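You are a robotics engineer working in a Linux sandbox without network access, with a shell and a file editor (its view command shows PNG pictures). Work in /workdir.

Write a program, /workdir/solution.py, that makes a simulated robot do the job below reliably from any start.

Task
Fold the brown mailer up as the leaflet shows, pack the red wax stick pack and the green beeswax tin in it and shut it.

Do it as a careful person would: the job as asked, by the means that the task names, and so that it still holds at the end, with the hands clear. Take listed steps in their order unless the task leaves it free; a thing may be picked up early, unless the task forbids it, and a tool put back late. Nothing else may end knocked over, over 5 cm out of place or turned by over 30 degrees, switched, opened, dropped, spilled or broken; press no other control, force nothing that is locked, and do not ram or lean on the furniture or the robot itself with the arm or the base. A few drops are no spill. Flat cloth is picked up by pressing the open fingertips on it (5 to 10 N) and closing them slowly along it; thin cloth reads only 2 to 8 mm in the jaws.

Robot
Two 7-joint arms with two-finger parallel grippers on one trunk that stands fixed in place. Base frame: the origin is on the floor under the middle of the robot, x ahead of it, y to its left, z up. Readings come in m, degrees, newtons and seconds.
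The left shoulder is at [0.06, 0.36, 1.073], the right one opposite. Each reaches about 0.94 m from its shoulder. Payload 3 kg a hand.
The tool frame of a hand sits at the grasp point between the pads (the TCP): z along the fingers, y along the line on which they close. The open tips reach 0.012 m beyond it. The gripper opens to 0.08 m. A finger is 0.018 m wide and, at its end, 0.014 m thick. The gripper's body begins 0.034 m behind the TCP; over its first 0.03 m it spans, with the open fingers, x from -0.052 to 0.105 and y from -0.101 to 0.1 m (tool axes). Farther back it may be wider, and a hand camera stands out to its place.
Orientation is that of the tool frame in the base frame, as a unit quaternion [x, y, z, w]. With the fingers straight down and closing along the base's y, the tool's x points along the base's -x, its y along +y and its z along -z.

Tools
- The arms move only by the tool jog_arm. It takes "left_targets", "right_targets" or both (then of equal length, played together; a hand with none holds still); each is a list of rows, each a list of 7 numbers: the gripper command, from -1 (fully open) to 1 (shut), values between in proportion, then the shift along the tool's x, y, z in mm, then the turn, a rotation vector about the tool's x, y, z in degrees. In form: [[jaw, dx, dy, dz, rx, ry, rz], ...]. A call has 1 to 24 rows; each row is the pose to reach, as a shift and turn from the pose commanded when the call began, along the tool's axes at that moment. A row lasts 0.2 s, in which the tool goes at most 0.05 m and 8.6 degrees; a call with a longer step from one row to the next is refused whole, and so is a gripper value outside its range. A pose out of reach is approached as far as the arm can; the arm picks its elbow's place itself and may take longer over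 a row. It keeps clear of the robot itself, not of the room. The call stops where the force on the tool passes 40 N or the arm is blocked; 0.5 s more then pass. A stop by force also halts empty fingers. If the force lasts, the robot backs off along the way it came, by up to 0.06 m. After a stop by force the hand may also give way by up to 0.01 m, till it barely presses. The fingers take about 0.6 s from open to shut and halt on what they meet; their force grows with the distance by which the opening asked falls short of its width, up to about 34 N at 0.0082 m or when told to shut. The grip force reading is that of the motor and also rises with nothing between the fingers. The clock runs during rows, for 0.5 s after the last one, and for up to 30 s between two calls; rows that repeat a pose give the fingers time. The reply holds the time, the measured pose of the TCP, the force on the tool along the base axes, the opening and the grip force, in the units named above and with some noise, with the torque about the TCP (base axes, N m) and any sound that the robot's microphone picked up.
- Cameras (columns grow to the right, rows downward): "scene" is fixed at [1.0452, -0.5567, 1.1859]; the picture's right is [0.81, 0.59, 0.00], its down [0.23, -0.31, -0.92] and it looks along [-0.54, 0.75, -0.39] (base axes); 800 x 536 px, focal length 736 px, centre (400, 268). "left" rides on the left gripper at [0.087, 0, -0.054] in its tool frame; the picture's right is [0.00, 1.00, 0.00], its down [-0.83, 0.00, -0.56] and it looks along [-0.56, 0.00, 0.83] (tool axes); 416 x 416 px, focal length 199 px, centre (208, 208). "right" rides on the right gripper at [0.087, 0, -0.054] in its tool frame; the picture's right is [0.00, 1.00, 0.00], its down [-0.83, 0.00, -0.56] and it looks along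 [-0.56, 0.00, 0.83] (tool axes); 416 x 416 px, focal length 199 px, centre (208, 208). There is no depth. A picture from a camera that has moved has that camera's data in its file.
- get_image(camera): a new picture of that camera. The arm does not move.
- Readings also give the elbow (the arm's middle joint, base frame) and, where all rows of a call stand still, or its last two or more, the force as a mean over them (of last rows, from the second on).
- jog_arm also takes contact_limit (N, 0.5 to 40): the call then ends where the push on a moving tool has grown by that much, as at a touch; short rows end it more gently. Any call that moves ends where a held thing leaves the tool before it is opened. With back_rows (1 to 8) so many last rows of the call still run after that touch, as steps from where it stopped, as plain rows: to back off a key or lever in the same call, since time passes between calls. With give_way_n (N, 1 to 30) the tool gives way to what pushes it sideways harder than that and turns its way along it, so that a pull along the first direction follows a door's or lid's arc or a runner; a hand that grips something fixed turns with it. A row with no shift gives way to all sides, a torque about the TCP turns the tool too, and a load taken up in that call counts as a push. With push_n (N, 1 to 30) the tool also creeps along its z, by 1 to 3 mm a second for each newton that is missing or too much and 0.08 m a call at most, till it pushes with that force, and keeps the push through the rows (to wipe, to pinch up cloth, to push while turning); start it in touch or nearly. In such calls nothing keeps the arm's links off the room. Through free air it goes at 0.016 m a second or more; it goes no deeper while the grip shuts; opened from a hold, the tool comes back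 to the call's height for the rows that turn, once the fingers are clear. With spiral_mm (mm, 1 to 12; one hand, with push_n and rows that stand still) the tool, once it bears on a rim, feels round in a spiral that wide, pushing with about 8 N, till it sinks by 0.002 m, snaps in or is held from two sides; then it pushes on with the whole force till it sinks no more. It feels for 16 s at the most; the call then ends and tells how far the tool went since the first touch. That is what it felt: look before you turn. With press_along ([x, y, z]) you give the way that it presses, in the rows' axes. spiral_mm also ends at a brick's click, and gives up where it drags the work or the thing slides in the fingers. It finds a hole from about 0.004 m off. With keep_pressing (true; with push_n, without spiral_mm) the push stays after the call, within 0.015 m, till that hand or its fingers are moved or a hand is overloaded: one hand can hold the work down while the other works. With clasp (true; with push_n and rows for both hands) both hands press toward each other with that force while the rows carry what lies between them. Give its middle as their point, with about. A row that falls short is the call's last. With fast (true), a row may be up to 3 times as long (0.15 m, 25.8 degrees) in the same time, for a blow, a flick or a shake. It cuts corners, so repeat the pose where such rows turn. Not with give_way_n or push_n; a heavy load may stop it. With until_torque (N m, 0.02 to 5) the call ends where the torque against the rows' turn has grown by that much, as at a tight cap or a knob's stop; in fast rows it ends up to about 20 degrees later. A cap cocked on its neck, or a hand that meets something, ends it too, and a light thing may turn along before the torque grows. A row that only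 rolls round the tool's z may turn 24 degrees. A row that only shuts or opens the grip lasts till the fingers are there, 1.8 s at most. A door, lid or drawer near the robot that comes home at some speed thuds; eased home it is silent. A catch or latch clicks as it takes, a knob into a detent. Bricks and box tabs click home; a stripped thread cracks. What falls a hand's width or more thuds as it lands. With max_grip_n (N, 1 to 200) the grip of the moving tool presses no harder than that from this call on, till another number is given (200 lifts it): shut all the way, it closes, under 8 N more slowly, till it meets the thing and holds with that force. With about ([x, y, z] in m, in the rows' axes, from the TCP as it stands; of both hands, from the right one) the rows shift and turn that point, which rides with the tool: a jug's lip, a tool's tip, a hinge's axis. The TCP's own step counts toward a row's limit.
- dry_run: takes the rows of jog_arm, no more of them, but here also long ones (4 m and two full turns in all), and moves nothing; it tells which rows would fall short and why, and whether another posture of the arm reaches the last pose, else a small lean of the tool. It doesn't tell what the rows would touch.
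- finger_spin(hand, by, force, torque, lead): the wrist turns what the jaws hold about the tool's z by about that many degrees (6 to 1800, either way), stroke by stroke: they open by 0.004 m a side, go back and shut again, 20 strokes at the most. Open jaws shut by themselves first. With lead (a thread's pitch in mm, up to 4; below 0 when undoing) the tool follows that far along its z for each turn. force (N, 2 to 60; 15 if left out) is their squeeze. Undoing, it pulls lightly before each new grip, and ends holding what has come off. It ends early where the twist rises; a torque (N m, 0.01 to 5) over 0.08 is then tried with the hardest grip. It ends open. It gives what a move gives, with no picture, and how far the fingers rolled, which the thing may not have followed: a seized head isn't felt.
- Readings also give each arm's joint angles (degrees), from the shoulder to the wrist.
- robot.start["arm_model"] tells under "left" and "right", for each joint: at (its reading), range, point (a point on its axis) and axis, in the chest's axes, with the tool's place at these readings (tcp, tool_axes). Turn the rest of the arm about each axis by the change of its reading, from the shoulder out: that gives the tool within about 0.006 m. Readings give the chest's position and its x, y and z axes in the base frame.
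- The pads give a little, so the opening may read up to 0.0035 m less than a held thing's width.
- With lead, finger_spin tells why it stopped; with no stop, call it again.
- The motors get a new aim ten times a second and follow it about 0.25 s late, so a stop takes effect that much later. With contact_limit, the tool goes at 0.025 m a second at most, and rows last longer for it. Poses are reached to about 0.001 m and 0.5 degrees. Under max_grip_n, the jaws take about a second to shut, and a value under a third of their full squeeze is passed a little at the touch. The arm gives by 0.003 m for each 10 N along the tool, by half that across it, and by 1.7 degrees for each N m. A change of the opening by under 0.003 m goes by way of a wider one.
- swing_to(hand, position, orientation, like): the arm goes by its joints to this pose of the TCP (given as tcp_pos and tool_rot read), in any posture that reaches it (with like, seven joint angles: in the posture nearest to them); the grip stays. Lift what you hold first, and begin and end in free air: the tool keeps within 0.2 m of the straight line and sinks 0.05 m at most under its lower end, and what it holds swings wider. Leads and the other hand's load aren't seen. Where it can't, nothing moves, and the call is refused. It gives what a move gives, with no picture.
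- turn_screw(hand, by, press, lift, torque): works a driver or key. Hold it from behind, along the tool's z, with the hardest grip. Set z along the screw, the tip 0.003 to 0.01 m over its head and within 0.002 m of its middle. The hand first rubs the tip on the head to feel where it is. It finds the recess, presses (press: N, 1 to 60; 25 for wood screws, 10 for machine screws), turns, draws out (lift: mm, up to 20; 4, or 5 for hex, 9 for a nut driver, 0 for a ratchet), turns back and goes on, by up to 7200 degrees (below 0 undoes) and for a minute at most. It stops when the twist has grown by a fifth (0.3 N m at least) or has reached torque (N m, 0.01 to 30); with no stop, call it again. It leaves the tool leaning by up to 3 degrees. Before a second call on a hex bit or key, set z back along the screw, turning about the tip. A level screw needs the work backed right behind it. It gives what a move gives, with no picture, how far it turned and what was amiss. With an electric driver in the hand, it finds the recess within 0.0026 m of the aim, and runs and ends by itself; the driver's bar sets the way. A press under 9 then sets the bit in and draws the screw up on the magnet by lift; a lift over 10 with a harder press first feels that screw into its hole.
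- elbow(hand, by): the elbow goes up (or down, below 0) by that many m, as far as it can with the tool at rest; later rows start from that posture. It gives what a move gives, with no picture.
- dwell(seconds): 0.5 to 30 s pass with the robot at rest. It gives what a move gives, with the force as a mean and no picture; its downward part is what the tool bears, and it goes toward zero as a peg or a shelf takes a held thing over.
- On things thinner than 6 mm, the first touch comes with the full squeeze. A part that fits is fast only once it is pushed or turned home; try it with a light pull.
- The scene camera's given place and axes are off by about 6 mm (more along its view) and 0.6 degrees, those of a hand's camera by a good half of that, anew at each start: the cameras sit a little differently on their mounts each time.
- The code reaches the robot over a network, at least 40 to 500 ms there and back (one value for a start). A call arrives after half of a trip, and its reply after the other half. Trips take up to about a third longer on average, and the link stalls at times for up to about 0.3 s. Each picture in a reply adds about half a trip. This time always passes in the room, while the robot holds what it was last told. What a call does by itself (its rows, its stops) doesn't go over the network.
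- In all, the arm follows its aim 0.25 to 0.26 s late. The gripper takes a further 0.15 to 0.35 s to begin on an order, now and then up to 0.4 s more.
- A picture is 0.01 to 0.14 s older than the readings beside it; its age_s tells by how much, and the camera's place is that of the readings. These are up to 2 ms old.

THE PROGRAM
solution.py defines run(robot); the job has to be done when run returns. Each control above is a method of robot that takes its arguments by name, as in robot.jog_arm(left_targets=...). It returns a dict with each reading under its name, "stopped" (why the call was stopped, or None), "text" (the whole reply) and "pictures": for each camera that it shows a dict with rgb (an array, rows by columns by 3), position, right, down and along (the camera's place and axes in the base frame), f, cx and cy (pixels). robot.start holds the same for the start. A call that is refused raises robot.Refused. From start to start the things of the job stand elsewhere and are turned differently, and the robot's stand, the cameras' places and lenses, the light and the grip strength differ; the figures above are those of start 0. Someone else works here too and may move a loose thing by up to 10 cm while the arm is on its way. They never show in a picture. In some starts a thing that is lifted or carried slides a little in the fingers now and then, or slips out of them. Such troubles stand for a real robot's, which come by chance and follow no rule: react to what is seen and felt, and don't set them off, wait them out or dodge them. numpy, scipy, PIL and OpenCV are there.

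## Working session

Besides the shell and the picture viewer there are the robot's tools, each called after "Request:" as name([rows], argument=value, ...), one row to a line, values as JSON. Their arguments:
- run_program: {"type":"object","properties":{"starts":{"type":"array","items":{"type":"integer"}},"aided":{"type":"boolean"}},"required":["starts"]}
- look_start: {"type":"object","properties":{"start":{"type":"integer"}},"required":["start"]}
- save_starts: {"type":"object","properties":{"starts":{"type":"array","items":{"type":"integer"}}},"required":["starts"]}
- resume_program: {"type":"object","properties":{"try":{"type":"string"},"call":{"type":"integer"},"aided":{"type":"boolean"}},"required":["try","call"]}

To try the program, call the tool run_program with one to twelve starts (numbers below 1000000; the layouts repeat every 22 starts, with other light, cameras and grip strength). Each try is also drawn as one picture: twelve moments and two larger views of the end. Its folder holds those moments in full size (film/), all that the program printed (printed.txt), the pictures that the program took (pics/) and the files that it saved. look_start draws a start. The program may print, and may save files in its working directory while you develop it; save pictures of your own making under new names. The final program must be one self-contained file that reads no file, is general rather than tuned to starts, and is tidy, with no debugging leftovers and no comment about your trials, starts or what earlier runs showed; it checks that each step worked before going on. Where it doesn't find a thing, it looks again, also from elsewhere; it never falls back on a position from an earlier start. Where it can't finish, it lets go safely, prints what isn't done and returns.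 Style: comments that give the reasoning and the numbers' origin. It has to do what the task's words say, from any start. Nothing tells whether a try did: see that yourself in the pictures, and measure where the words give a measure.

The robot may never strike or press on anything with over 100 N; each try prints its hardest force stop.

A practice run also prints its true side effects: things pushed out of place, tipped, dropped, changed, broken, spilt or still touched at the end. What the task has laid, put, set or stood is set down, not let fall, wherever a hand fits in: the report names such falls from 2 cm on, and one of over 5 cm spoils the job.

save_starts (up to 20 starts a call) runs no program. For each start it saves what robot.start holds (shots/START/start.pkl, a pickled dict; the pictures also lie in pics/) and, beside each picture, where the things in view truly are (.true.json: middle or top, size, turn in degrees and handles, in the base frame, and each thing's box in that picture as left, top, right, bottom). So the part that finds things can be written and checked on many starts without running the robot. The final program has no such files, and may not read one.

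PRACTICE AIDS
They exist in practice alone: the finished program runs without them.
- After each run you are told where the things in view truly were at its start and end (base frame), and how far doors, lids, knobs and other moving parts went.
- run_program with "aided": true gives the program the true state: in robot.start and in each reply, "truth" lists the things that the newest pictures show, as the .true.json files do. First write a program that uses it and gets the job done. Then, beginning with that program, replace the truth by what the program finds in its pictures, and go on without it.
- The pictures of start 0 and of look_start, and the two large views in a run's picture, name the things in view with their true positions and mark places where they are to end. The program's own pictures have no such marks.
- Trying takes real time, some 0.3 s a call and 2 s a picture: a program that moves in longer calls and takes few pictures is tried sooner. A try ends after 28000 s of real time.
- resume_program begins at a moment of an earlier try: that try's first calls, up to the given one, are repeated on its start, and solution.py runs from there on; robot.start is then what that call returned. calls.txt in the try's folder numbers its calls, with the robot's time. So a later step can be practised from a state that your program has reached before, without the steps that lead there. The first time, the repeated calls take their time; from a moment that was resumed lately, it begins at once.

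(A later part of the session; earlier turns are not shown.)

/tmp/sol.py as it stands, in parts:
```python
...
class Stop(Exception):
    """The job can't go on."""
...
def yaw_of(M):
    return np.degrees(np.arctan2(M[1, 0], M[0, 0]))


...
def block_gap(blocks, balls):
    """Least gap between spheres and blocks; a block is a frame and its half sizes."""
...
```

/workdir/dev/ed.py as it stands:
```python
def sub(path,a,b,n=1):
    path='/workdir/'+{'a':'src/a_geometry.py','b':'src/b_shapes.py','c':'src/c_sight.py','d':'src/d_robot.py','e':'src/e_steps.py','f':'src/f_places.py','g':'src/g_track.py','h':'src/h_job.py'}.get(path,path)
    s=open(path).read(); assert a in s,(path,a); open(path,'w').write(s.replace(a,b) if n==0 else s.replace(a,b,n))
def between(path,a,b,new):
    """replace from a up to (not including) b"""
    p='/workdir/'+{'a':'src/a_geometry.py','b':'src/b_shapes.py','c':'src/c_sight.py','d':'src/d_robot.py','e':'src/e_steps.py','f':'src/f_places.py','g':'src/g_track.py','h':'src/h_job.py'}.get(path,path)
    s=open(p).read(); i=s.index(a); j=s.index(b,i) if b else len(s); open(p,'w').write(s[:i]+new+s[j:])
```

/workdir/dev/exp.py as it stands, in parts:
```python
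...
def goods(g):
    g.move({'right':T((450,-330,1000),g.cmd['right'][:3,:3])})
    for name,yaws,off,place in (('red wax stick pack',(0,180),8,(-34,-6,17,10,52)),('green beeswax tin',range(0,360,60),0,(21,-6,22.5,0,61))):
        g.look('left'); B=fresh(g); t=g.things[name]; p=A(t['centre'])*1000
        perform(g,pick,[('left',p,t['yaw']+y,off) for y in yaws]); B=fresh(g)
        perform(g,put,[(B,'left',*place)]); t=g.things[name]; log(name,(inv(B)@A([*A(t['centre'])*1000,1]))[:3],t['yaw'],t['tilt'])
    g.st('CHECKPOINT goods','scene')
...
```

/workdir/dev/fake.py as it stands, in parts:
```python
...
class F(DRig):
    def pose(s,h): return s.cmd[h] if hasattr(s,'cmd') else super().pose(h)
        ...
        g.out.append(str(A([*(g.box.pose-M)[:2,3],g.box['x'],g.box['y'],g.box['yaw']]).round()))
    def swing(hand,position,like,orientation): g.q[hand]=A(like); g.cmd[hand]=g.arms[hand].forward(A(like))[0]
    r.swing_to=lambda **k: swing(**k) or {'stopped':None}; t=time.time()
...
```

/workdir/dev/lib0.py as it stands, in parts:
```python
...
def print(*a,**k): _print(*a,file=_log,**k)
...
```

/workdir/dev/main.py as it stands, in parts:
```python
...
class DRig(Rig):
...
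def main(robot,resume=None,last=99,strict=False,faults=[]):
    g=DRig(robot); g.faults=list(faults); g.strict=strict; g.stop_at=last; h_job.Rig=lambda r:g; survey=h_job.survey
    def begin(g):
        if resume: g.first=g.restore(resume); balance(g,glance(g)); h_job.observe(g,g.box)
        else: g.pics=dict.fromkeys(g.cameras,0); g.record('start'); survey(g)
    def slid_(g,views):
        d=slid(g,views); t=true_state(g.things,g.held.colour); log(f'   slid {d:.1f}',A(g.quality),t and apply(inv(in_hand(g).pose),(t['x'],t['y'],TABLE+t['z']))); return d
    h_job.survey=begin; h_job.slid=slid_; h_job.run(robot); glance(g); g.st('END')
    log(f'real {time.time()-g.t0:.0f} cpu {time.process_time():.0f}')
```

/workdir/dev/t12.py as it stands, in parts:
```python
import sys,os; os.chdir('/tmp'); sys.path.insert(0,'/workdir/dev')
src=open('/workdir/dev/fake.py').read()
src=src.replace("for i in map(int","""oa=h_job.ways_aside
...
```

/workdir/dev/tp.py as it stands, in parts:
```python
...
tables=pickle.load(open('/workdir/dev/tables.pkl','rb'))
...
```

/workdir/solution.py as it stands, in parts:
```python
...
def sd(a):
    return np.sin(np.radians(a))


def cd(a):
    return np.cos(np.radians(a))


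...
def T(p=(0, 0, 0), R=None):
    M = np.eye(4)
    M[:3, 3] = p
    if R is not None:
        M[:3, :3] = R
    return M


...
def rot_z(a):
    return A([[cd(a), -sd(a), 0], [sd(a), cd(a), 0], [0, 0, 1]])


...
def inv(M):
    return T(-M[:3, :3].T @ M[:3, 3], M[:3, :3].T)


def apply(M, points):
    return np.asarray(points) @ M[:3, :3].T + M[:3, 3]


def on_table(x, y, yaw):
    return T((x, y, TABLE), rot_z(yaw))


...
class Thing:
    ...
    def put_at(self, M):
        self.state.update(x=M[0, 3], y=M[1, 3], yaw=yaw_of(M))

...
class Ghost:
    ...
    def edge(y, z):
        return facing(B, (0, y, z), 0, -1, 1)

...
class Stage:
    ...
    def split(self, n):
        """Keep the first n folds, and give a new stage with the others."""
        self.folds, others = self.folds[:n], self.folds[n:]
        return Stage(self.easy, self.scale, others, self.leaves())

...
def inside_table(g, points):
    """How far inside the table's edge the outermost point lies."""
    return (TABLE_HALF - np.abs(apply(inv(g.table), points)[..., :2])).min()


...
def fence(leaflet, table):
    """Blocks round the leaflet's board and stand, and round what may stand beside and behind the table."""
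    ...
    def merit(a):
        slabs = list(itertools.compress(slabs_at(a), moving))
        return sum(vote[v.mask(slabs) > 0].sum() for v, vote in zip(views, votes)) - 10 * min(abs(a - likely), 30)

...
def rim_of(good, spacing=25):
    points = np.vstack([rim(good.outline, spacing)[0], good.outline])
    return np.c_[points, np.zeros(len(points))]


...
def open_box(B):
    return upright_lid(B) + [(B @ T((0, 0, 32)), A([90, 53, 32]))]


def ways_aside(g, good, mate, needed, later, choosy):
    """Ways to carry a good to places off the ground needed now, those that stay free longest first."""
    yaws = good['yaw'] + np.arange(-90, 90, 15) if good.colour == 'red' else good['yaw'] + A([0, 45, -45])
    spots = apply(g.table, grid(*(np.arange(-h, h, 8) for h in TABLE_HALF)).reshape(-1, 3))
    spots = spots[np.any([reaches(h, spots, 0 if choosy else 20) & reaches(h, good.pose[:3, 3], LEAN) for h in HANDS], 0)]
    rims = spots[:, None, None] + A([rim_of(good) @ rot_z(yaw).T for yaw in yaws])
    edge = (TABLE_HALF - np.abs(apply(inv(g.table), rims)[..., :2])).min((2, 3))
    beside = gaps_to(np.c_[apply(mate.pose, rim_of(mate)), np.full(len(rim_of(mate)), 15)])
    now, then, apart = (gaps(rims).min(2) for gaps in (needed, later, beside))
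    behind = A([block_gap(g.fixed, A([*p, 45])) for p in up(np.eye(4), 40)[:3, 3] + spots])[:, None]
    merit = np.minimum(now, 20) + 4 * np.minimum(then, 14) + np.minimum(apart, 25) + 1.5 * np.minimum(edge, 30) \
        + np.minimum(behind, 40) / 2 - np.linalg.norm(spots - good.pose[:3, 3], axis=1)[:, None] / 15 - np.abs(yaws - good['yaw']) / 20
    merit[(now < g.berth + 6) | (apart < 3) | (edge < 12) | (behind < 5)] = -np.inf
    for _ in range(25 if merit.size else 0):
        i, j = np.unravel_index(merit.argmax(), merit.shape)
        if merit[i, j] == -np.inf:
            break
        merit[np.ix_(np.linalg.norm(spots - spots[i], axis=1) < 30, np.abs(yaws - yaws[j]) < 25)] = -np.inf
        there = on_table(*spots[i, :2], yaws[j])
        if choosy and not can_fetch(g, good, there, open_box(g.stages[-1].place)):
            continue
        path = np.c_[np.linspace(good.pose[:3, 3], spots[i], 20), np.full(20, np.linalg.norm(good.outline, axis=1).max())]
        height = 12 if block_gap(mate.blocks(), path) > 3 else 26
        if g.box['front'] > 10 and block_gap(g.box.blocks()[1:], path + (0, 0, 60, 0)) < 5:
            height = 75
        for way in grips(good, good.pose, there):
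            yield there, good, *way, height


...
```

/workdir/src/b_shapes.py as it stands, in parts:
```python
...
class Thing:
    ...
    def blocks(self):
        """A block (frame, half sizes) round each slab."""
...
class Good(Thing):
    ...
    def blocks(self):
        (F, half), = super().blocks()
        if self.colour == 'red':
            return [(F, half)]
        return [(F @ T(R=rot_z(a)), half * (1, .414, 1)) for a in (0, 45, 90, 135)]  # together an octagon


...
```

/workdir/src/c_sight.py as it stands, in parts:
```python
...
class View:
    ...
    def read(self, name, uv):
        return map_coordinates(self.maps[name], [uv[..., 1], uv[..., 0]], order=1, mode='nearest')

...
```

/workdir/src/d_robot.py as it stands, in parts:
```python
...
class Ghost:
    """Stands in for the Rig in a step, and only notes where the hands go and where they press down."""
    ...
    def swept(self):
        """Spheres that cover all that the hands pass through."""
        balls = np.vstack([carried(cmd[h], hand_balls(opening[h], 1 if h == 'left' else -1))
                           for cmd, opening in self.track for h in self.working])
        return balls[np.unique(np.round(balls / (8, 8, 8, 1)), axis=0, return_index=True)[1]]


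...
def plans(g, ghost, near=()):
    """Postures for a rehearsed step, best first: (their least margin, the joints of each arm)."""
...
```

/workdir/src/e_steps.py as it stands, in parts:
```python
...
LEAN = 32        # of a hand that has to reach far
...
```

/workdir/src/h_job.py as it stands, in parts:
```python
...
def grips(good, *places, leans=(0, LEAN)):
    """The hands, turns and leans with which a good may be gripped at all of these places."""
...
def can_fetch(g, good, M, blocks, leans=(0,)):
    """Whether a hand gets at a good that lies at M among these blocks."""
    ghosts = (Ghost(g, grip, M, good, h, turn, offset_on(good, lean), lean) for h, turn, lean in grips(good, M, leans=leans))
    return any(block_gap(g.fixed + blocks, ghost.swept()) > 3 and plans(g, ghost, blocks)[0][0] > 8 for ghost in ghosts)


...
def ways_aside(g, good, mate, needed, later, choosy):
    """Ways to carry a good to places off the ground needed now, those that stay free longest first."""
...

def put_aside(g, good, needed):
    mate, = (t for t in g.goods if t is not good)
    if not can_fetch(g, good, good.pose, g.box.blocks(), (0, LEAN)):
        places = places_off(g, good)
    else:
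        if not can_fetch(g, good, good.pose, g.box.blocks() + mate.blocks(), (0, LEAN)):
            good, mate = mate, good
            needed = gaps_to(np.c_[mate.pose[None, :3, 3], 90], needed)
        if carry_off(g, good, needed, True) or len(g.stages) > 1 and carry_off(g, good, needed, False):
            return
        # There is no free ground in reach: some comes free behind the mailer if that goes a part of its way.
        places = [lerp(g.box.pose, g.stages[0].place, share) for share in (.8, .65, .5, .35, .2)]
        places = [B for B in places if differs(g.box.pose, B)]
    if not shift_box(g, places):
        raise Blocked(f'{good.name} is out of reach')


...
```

```bash
cd /workdir/dev; export OMP_NUM_THREADS=1 DIST=2; (timeout 400 python3 fake.py v 20 2>&1 | grep -v routes | cut -c1-200 | tail -42 > /tmp/o20) & (timeout 400 python3 fake.py v 18 2>&1 | cut -c1-200 | tail -12 >/tmp/o18); wait; cat /tmp/o20 /tmp/o18; python3 -c "
import cv2,numpy as np
cv2.imwrite('/workdir/pics/v.png',cv2.resize(np.hstack([cv2.imread(f'/tmp/plan{i}.png') for i in (20,18,13)]),None,fx=2,fy=2))"
```

```text
   here [ 513. -120. -118.] [29]
   here [ 513. -120. -118.] [-3, 34, 20]
   spot (515, -45, -130) 0.6 [20, 27, 42]
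   here [ 515.  -45. -130.] [5, -99, -99, 5, 5, 5, 5, -99]
   spot (605, -30, -110) 0.8 [43, 19, 12, 22, 22, 47, 30, 30]
   spot (635, 15, -115) 1.1 [43, 26, 22, -99]
   spot (590, -15, -120) 1.2 [36, 14, 10]
   spot (590, -60, -120) 1.4 [22, 9]
   spot (635, -30, -120) 1.4 [44, 22, 21, -99]
   spot (620, 15, -125) 1.5 [40, 22, 22, -99]
   here [ 605.  -30. -110.] [14, 14, 50]
== set_aside 22 ['left', 0, 32, 30]
   aside red now 20 then 20 apart 447 edge 58
== start_front 29 ['left']
== set_aside 22 ['left', 0, 0, 16]
   aside green now 24 then 0 apart 443 edge 30
== drag_by_front 22 ['left', -1, 70]
== start_back 20 ['left']
== raise_back 27 ['right', -1, 1]
== crease_back 42 ['right', -1]
== set_aside 22 ['left', 180, 32, 30]
   aside green now 20 then 20 apart 323 edge 86
== drag_by_front 22 ['right', 1, 70]
== crease_front 43 ['left', -1]
== fold_ear 19 ['right', 1, 1]
== fold_ear 12 ['right', 1, -1]
== fold_ear 22 ['left', -1, 1]
== fold_ear 22 ['left', -1, -1]
== square_walls 50 ['left', -1]
== roll_side 30 ['left', -1, False]
== roll_side 27 ['right', 1, True]
== drag_by_side 22 ['left', -1]
== drag_by_side 22 ['left', -1]
== drag_by_side 22 ['left', -1]
== drag_by_side 22 ['left', -1]
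== drag_by_side 22 ['left', -1]
== drag_by_side 22 ['left', -1]
== drag_by_side 22 ['left', -1]
== drag_by_side 22 ['left', -1]
== drag_by_side 22 ['left', -1]
== drag_by_side 22 ['left', -1]
20 [ -85.  -51.  513. -120. -118.] 1 1 seas22 r(20,20,447,58) stfr29 seas22 g(24,0,443,30) drbyfr22* stba20 raba27 crba42 seas22 g(20,20,323,86) drbyfr22* crfr43 foea19 foea12 foea22 foea22 sqwa50 ros
TROUBLE the mailer is out of reach
  routes []
Trouble: the mailer is out of reach
TROUBLE the mailer is out of reach
  routes []
Trouble: the mailer is out of reach
TROUBLE the mailer is out of reach
  routes []
Trouble: the mailer is out of reach
TROUBLE the mailer is out of reach
  routes []
18 [  83.  -10.  750. -116.    1.] 1 1 seas22 r(21,21,137,55) seas14 g(25,25,486,30) Stop('there is no room to work on the mailer') [[530.0, -15.0, -45.0], [485.0, -15.0, -50.0], [590.0, -30.0, -80.0]
```

View /workdir/pics/v.png

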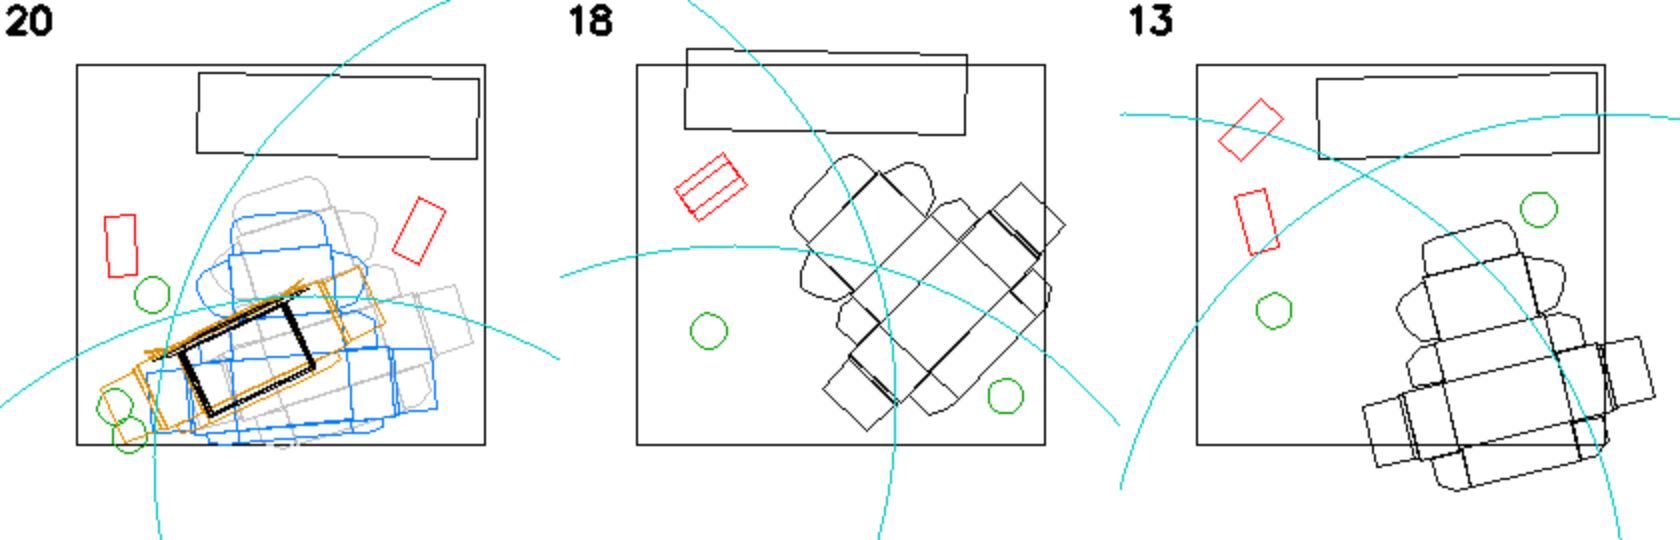

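```bash
cd /workdir/dev; export OMP_NUM_THREADS=1 DIST=2; cat > /tmp/dbg20.py <<'E'
import sys,os; sys.argv=['fake.py','q','20']; sys.path.insert(0,'/workdir/dev')
import main,h_job,pickle
from h_job import *
pa=h_job.put_aside; n=[0]
def put_aside(g,good,needed):
    if len(g.stages)==1:
        n[0]+=1
        mate,=(t for t in g.goods if t is not good)
        print('put_aside',good.colour,good.pose[:2,3].round(),'box',g.box.pose[:2,3].round(),round(g.box['yaw']),'fetch',can_fetch(g,good,good.pose,g.box.blocks(),(0,)),can_fetch(g,good,good.pose,g.box.blocks(),(LEAN,)),can_fetch(g,good,good.pose,g.box.blocks()+mate.blocks(),(0,LEAN)),list(grips(good,good.pose)))
        ws=list(ways_aside(g,good,mate,needed,needed,True)); print(len(ws))
        for w in ws[:14]:
            gh=Ghost(g,set_aside,good.pose,*w); sw=gh.swept(); bl=mate.blocks()+g.box.blocks()
            print('  ',w[0][:2,3].round(),round(yaw_of(w[0])),w[2:],round(block_gap(g.fixed,sw)),round(block_gap(mate.blocks(),sw)),round(block_gap(g.box.blocks(),sw)),round(plans(g,gh,bl)[0][0]))
        if n[0]==3: raise Stop('dbg')
    pa(g,good,needed)
h_job.put_aside=put_aside
exec(open('/workdir/dev/fake.py').read())
E
timeout 500 python3 /tmp/dbg20.py 2>&1 | cut -c1-260
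```

```text
Traceback (most recent call last):
  File "/tmp/dbg20.py", line 17, in <module>
    exec(open('/workdir/dev/fake.py').read())
    ~~~~^^^^^^^^^^^^^^^^^^^^^^^^^^^^^^^^^^^^^
  File "<string>", line 48, in <module>
  File "/workdir/src/h_job.py", line 453, in do_job
    prepare(g)
    ~~~~~~~^^^
  File "/workdir/src/h_job.py", line 360, in prepare
    put_aside(g, in_way[attempt % len(in_way)], needed)
    ~~~~~~~~~^^^^^^^^^^^^^^^^^^^^^^^^^^^^^^^^^^^^^^^^^^
  File "/tmp/dbg20.py", line 7, in put_aside
    n[0]+=1
TypeError: can only concatenate str (not "int") to str
```

```bash
cd /workdir/dev; export OMP_NUM_THREADS=1 DIST=2; sed -i 's/n=\[0\]/cnt=[0]/; s/n\[0\]/cnt[0]/g' /tmp/dbg20.py; timeout 500 python3 /tmp/dbg20.py 2>&1 | cut -c1-260
```

```text
put_aside green [765.   1.] box [605. -30.] -110 fetch False False False [('left', 180, 32), ('left', 225, 32), ('left', 270, 32), ('left', 315, 32), ('right', 0, 32), ('right', 225, 32), ('right', 270, 32), ('right', 315, 32)]
0
put_aside green [765.   1.] box [570. -50.] -90 fetch False True True [('left', 180, 32), ('left', 225, 32), ('left', 270, 32), ('left', 315, 32), ('right', 0, 32), ('right', 225, 32), ('right', 270, 32), ('right', 315, 32)]
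0
put_aside green [765.   1.] box [598. -34.] -106 fetch False False False [('left', 180, 32), ('left', 225, 32), ('left', 270, 32), ('left', 315, 32), ('right', 0, 32), ('right', 225, 32), ('right', 270, 32), ('right', 315, 32)]
0
20 [ -85.  -51.  513. -120. -118.] 1 1 seas22 r(20,20,447,58) stfr29 seas22 g(24,0,443,30) drbyfr22* stba20 raba27 crba42 seas22 g(20,20,323,86) drbyfr22* crfr43 foea19 foea12 foea22 foea22 sqwa50 rosi30 rosi27 drbysi22* drbysi22* Stop('dbg') [[605.0, -30.0, -
```

```bash
cd /workdir/dev; python3 - <<'E'
from ed import *
between('h','    merit[(now < g.berth + 6)','        path = np.c_','''    if choosy:  # behind the standing lid it is hard to get at
        x, y, _ = apply(inv(g.stages[-1].place), spots).T
        merit -= 30 * ((np.abs(x) < 190) & (y > 40))[:, None]
    merit[(now < g.berth + 6) | (apart < 3) | (edge < 12) | (behind < 5)] = -np.inf
    for _ in range(30 if merit.size else 0):
        i, j = np.unravel_index(merit.argmax(), merit.shape)
        if merit[i, j] == -np.inf:
            break
        g.aside = f'   aside {good.colour} now {now[i, j]:.0f} then {then[i, j]:.0f} apart {apart[i, j]:.0f} edge {edge[i, j]:.0f}'  #DEV
        there = on_table(*spots[i, :2], yaws[j])
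        useless = choosy and not can_fetch(g, good, there, open_box(g.stages[-1].place))
        alike = np.abs(yaws - yaws[j]) < (100 if useless and good.colour == 'green' else 25)
        merit[np.ix_(np.linalg.norm(spots - spots[i], axis=1) < 30 + 10 * useless, alike)] = -np.inf
        if useless:
            continue
''')
sub('dev/fake.py',"    def swing(hand","""    if os.environ.get('NOISE'):
        rng=np.random.default_rng(int(os.environ['NOISE'])*100+i); n=rng.normal
        g.table=T((n()*4,n()*4,0))@g.table@T(R=rot_z(n()*.8)); g.fixed=fence(T((n()*3,n()*3,0))@tp.tables[i][0]@T(R=rot_z(n()*.7)),g.table)
        t=g.goods[rng.integers(2)]; mate,=(x for x in g.goods if x is not t); M=t.pose
        for _ in range(200 if rng.random()<.7 else 0):
            a,d=rng.uniform(0,360),rng.uniform(70,100); t.put_at(T((d*cd(a),d*sd(a),0))@M@T(R=rot_z(rng.uniform(-10,10)))); b=apply(t.pose,rim_of(t,10))
            if inside_table(g,b)>8 and block_gap(g.fixed[:3]+g.box.blocks()+mate.blocks(),np.c_[b,np.zeros(len(b))])>6: g.out.append(t.colour+str((t.pose-M)[:2,3].round())); break
        else: t.put_at(M)
    def swing(hand""")
E
export DIST=2; ./F 20 15 | cut -c1-250; unset DIST; cat > BG <<'E'
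#!/bin/bash
cd /workdir/dev; export OMP_NUM_THREADS=1 OPENBLAS_NUM_THREADS=1
for s in "$@"; do for i in 13 11 15 17 20 21 18 14 7 10 1 2 3 4 5 6 8 9 12 16 19 0; do echo $s $i; done; done | nice -n 19 xargs -P2 -L1 sh -c 'echo "N$0 $(NOISE=$0 python3 fake.py q $1 2>&1 | grep -v "^Trouble\|^TROUBLE" | tail -3)"' | sed -u -E 's/ piup2. lain2.//g; s/ [a-z]+(2[0-9]|[3-5][0-9])\b//g; s/ 1 1//; s/short 0//' >> /tmp/noise.txt
E
chmod +x BG; python3 - <<'E'
from ed import *
sub('dev/main.py',"g=DRig(robot); g.faults=list(faults);","g=DRig(robot); g.faults=list(faults.get(int(os.getcwd().split('start')[-1]),[]) if isinstance(faults,dict) else faults);")
E
./S "faults={44:[('ear',1,1)],45:[('ear',-1,-1)],47:[('ear',1,-1),('ear',1,-1)],52:[('ear',-1,1),('ear',-1,1)]}"; cat ../solution.py; grep -n getcwd ../runs/081_start0/log.txt | head -1; ls -la ../runs/084_start0 | head
```

```text
20 [ -85.  -51.  513. -120. -118.] r(20,20,447,58) g(24,0,443,30)* g(20,20,323,86)* foea19 foea12* seas10 g(25,25,71,174)* piup18 lain14 lain14 fowi14 fowi14  42s
15 [  49.  -65.  515. -207. -139.] r(12,12,244,33) g(29,14,259,38)** crfr11 foea19 foea6 foea9* rosi18* lain14 lain12 fowi14 fowi14  49s
import sys, os
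os.environ['OMP_NUM_THREADS']=os.environ['OPENBLAS_NUM_THREADS']='1'
sys.path.insert(0,'/workdir/dev')
import main
def run(robot):
    main.main(robot, faults={44:[('ear',1,1)],45:[('ear',-1,-1)],47:[('ear',1,-1),('ear',1,-1)],52:[('ear',-1,1),('ear',-1,1)]})
total 1800
drwxr-xr-x   4 agent agent    4096 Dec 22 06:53 .
drwxr-xr-x 123 agent agent    4096 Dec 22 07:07 ..
-rw-r--r--   1 agent agent   11367 Jan  1  1970 calls.txt
-rw-r--r--   1 agent agent  104932 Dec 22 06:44 cp11.pkl
-rw-r--r--   1 agent agent   79918 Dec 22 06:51 cp12.pkl
drwxr-xr-x   2 agent agent    4096 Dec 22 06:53 film
-rw-r--r--   1 agent agent 1419183 Jan  1  1970 film.png
-rw-r--r--   1 agent agent    4609 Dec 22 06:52 log.txt
drwxr-xr-x   2 agent agent    4096 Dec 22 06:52 pics
```

```bash
cd /workdir; ls; ls dev; cat solution.py; cat dev/main.py; cat dev/S; cat dev/BG; nproc; ls runs | tail -10
```

```text
__pycache__
dev
pics
runs
shots
solution.py
src
start0
BG
F
L
M
S
W
__pycache__
arm.py
build.py
card.py
dbg.py
ds.py
e1.py
e2.py
ed.py
exp.py
exp_main.py
fake.py
fold.py
fold_v2.py
lay.py
lib0.py
lint.py
log.txt
main.py
mk.sh
model.pkl
pc.py
plan.py
reach.py
rig.py
sol_main.py
t1.py
t10.py
t11.py
t12.py
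t2.py
t3.py
t4.py
t5.py
t6.py
t7.py
t8.py
t9.py
tables.pkl
tp.py
tv.py
v1.py
v2.py
v3.py
virt.py
viz.py
w1.py
w2.py
w3.py
w4.py
w5.py
w6.py
w7.py
w8.py
w9.py
import sys, os
os.environ['OMP_NUM_THREADS']=os.environ['OPENBLAS_NUM_THREADS']='1'
sys.path.insert(0,'/workdir/dev')
import main
def run(robot):
    main.main(robot, faults={44:[('ear',1,1)],45:[('ear',-1,-1)],47:[('ear',1,-1),('ear',1,-1)],52:[('ear',-1,1),('ear',-1,1)]})
import sys,os,pickle,builtins,time,traceback; sys.path.insert(0,'/workdir/src')
import g_track,h_job
from h_job import *
np.set_printoptions(precision=1,suppress=True,linewidth=200)
_log=open('log.txt','w',buffering=1)
def log(*a): builtins.print(*a,file=_log)
NAMES={'front':'front wall','back':'back wall','lid':'lid','tuck':'tuck flap'}
for m,n in((-1,'left'),(1,'right')):
    NAMES.update({('ear',m,-1):n+' front ear',('ear',m,1):n+' back ear',('wing',m):n+' lid wing',('outer',m):n+' outer wall',('top',m):n+' wall top',('inner',m):n+' inner wall'})
SHORT={k:{'front':'F','back':'B','lid':'lid','tuck':'T'}.get(k) or ''.join(w[0] for w in n.split()) for k,n in NAMES.items()}
TN={'brown':'brown mailer','red':'red wax stick pack','green':'green beeswax tin'}
def true_state(things,colour):
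    t=things.get(TN[colour])
    if not t: return {}
    M=on_table(*A(t['centre'][:2])*1000,t['yaw'])
    if colour!='brown': return dict(x=M[0,3],y=M[1,3],yaw=t['yaw'],z=t['centre'][2]*1000-TABLE-t['size'][2]*500,tilt=t['tilt'])
    M=M@T((0,-51.5*(1-cd(t['tilt']))-1.5*sd(t['tilt']),0))
    s=dict(x=M[0,3],y=M[1,3],yaw=t['yaw'],tilt=t['tilt'])
    s.update({k:things['brown mailer '+n]['now'] for k,n in NAMES.items() if 'brown mailer '+n in things})
    if 'back' in s: s['back']-=s['tilt']
    return s
class DRig(Rig):
    def __init__(s,robot):
        s.n=0; s.things={}; s.B=np.eye(4); s.recs=[]; s.pics={}; s.t0=time.time(); s.strict=False; s.first=0; s.stop_at=99
        model=robot.start if 'arm_model' in robot.start else pickle.load(open('/workdir/dev/model.pkl','rb'))
        for k in ('arm_model','chest position','chest axes'): robot.start.setdefault(k,model[k])
        s.know(robot.start); super().__init__(robot); s.open={h:s.width(h) for h in HANDS}
    def note(s,*a): log(*a)
    def know(s,rep):
        for t in rep.get('truth') or []: s.things[t['name']]=dict(t,t=rep.get('t'))
    def take(s,rep):
        s.n+=1; s.know(rep)
        for c in rep.get('pictures') or {}: s.pics[c]=s.n
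        heard=[l for l in rep['text'].split('\n') if 'heard' in l]
        if heard: log(f'  [{s.n}]',*heard)
        if rep.get('stopped'): log(f'  [{s.n}] STOP',rep['stopped'].replace('the force on the tool passed its limit','limit').replace('(the readings are from after the stop); the commanded pose is now the measured one','')[:110])
        return super().take(rep)
    def begin(s,step,M,margin,way):
        s.B=M; s.step=step.__name__; log(f'[{s.n}] == {step.__name__} m{margin:.0f}',[a for a in way if isinstance(a,(str,int,tuple))],A([*M[:2,3],yaw_of(M)]).round(),f'real {time.time()-s.t0:.0f}')
    def st(s,tag='',*_):
        o=[f"{h[0]}({','.join(f'{v:.1f}' if abs(v)<9.9 else f'{v:.0f}' for v in (inv(s.B)@s.pose(h))[:3,3])}|{','.join(f'{v:.0f}' for v in s.B[:3,:3].T@s.force(h)+0.0)})" for h in HANDS if max(gap(s.pose(h),REST[h]))>9]
        t=true_state(s.things,'brown'); a=''
        if t:
            fresh=lambda k: s.things.get('brown mailer '+NAMES[k],{}).get('t')==s.last['t']
            D=inv(s.B)@on_table(t['x'],t['y'],t['yaw']); a=' '.join(f"{SHORT[k]}={t[k]:.0f}" for k in NAMES if k in t and abs(t[k]-s.__dict__.setdefault('shown',{}).get(k,0))>1.4 and not s.shown.__setitem__(k,t[k]))
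            a+=f" box({D[0,3]:.0f},{D[1,3]:.0f},{yaw_of(D):.0f})"+(f" t{t['tilt']}" if t['tilt'] else '')
        log(f"[{s.n}] {s.last['t']:.0f}s {tag}",*o,a)
    def record(s,tag,**more):
        s.recs.append(dict(tag=tag,n=s.n,step=getattr(s,'step',''),pics=dict(s.pics),balls={h:s.balls(h) for h in HANDS},hands={h:s.pose(h) for h in HANDS},things=pickle.loads(pickle.dumps(s.things)),t=s.last['t'],belief={t.colour:dict(t.state) for t in(s.box,*s.goods)},latched=s.box.latched,errors={k:c.error.copy() for k,c in s.cameras.items()},table=s.table,fixed=s.fixed,held=s.held and s.held.colour,grasp=s.grasp,tracks=[],**more))
        pickle.dump(s.recs,open('recs.pkl','wb'))
    def tracked(s,t,found,expect,sure):
        s.recs[-1]['tracks'].append((t.colour,found,expect,sure,dict(t.state),s.quality)); tr=copy.copy(t); tr.state=true_state(s.things,t.colour); e=''; big=False
        if tr.state:
            D=inv(tr.pose)@t.pose; big=np.hypot(*D[:2,3])>4 and found
            e=f"err({D[0,3]:.1f},{D[1,3]:.1f},{wrap(yaw_of(D),180)*(t.colour!='green'):.1f})"
            if t is s.box: e+=''.join(f" {SHORT.get(k,k)}{t[k]:.0f}/{tr[k]:.0f}" for k in [*NAMES,'tilt'] if abs(t[k]-tr[k])>(4 if k in('front','back','tilt') else 12) or k in expect)
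        else: e=f"at({t['x']:.0f},{t['y']:.0f},{t['yaw']:.0f})"+''.join(f" {SHORT.get(k,k)}{t[k]:.0f}" for k in expect)
        if big or not sure: log(f"  <{len(s.recs)-1}> see {t.colour} {'' if found else 'LOST '}q{s.quality[0]:.2f},{s.quality[1]}{' moved'*s.quality[2]} {e}{' BIG'*int(big)}")
    def ends_before(s,fold):
        n=14+1-sum(len(st.folds) for st in s.stages)
        s.checkpoint(n); return n>=s.stop_at
    faults=[]
    def fault(s,p):
        if p in s.faults: s.faults.remove(p); raise Amiss('injected')
    def failed(s,e): log('GAVE UP',repr(e)[:300] if isinstance(e,(Stop,Amiss)) else traceback.format_exc())
    def checkpoint(s,n):
        log(f'[{s.n}] CHECKPOINT {n}')
        pickle.dump(dict(n=n,table=s.table,fixed=s.fixed,leaflet=s.leaflet,states=[t.state for t in(s.box,*s.goods)],cams=s.cameras,stages=s.stages,to_pack=[t.colour for t in s.to_pack],cmd=s.cmd,open=s.open,latched=s.box.latched),open(f'cp{n}.pkl','wb'))
    def restore(s,path):
        c=pickle.load(open(path,'rb')); s.table,s.fixed,s.leaflet,s.cameras=c['table'],c['fixed'],c['leaflet'],c['cams']; s.open=c['open']; s.box.latched=c['latched']
        for t,x in zip((s.box,*s.goods),c['states']): t.state=x
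        s.stages=c['stages']; s.to_pack=[t for t in s.goods if t.colour in c['to_pack']]
        return c['n']
    def not_done(s,fold):
        log('NOT DONE',fold.name)
        if s.strict: raise Stop('not done')
def main(robot,resume=None,last=99,strict=False,faults=[]):
    g=DRig(robot); g.faults=list(faults.get(int(os.getcwd().split('start')[-1]),[]) if isinstance(faults,dict) else faults); g.strict=strict; g.stop_at=last; h_job.Rig=lambda r:g; survey=h_job.survey
    def begin(g):
        if resume: g.first=g.restore(resume); balance(g,glance(g)); h_job.observe(g,g.box)
        else: g.pics=dict.fromkeys(g.cameras,0); g.record('start'); survey(g)
    def slid_(g,views):
        d=slid(g,views); t=true_state(g.things,g.held.colour); log(f'   slid {d:.1f}',A(g.quality),t and apply(inv(in_hand(g).pose),(t['x'],t['y'],TABLE+t['z']))); return d
    h_job.survey=begin; h_job.slid=slid_; h_job.run(robot); glance(g); g.st('END')
    log(f'real {time.time()-g.t0:.0f} cpu {time.process_time():.0f}')
#!/bin/bash
cat > /workdir/solution.py <<EOF
import sys, os
os.environ['OMP_NUM_THREADS']=os.environ['OPENBLAS_NUM_THREADS']='1'
sys.path.insert(0,'/workdir/dev')
import main
def run(robot):
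    main.main(robot, $1)
EOF
#!/bin/bash
cd /workdir/dev; export OMP_NUM_THREADS=1 OPENBLAS_NUM_THREADS=1
for s in "$@"; do for i in 13 11 15 17 20 21 18 14 7 10 1 2 3 4 5 6 8 9 12 16 19 0; do echo $s $i; done; done | nice -n 19 xargs -P2 -L1 sh -c 'echo "N$0 $(NOISE=$0 python3 fake.py q $1 2>&1 | grep -v "^Trouble\|^TROUBLE" | tail -3)"' | sed -u -E 's/ piup2. lain2.//g; s/ [a-z]+(2[0-9]|[3-5][0-9])\b//g; s/ 1 1//; s/short 0//' >> /tmp/noise.txt
2
081_start21
081_start4
081_start7
082_start0
083_start0
084_start0
085_start22
085_start33
085_start35
085_start39
```

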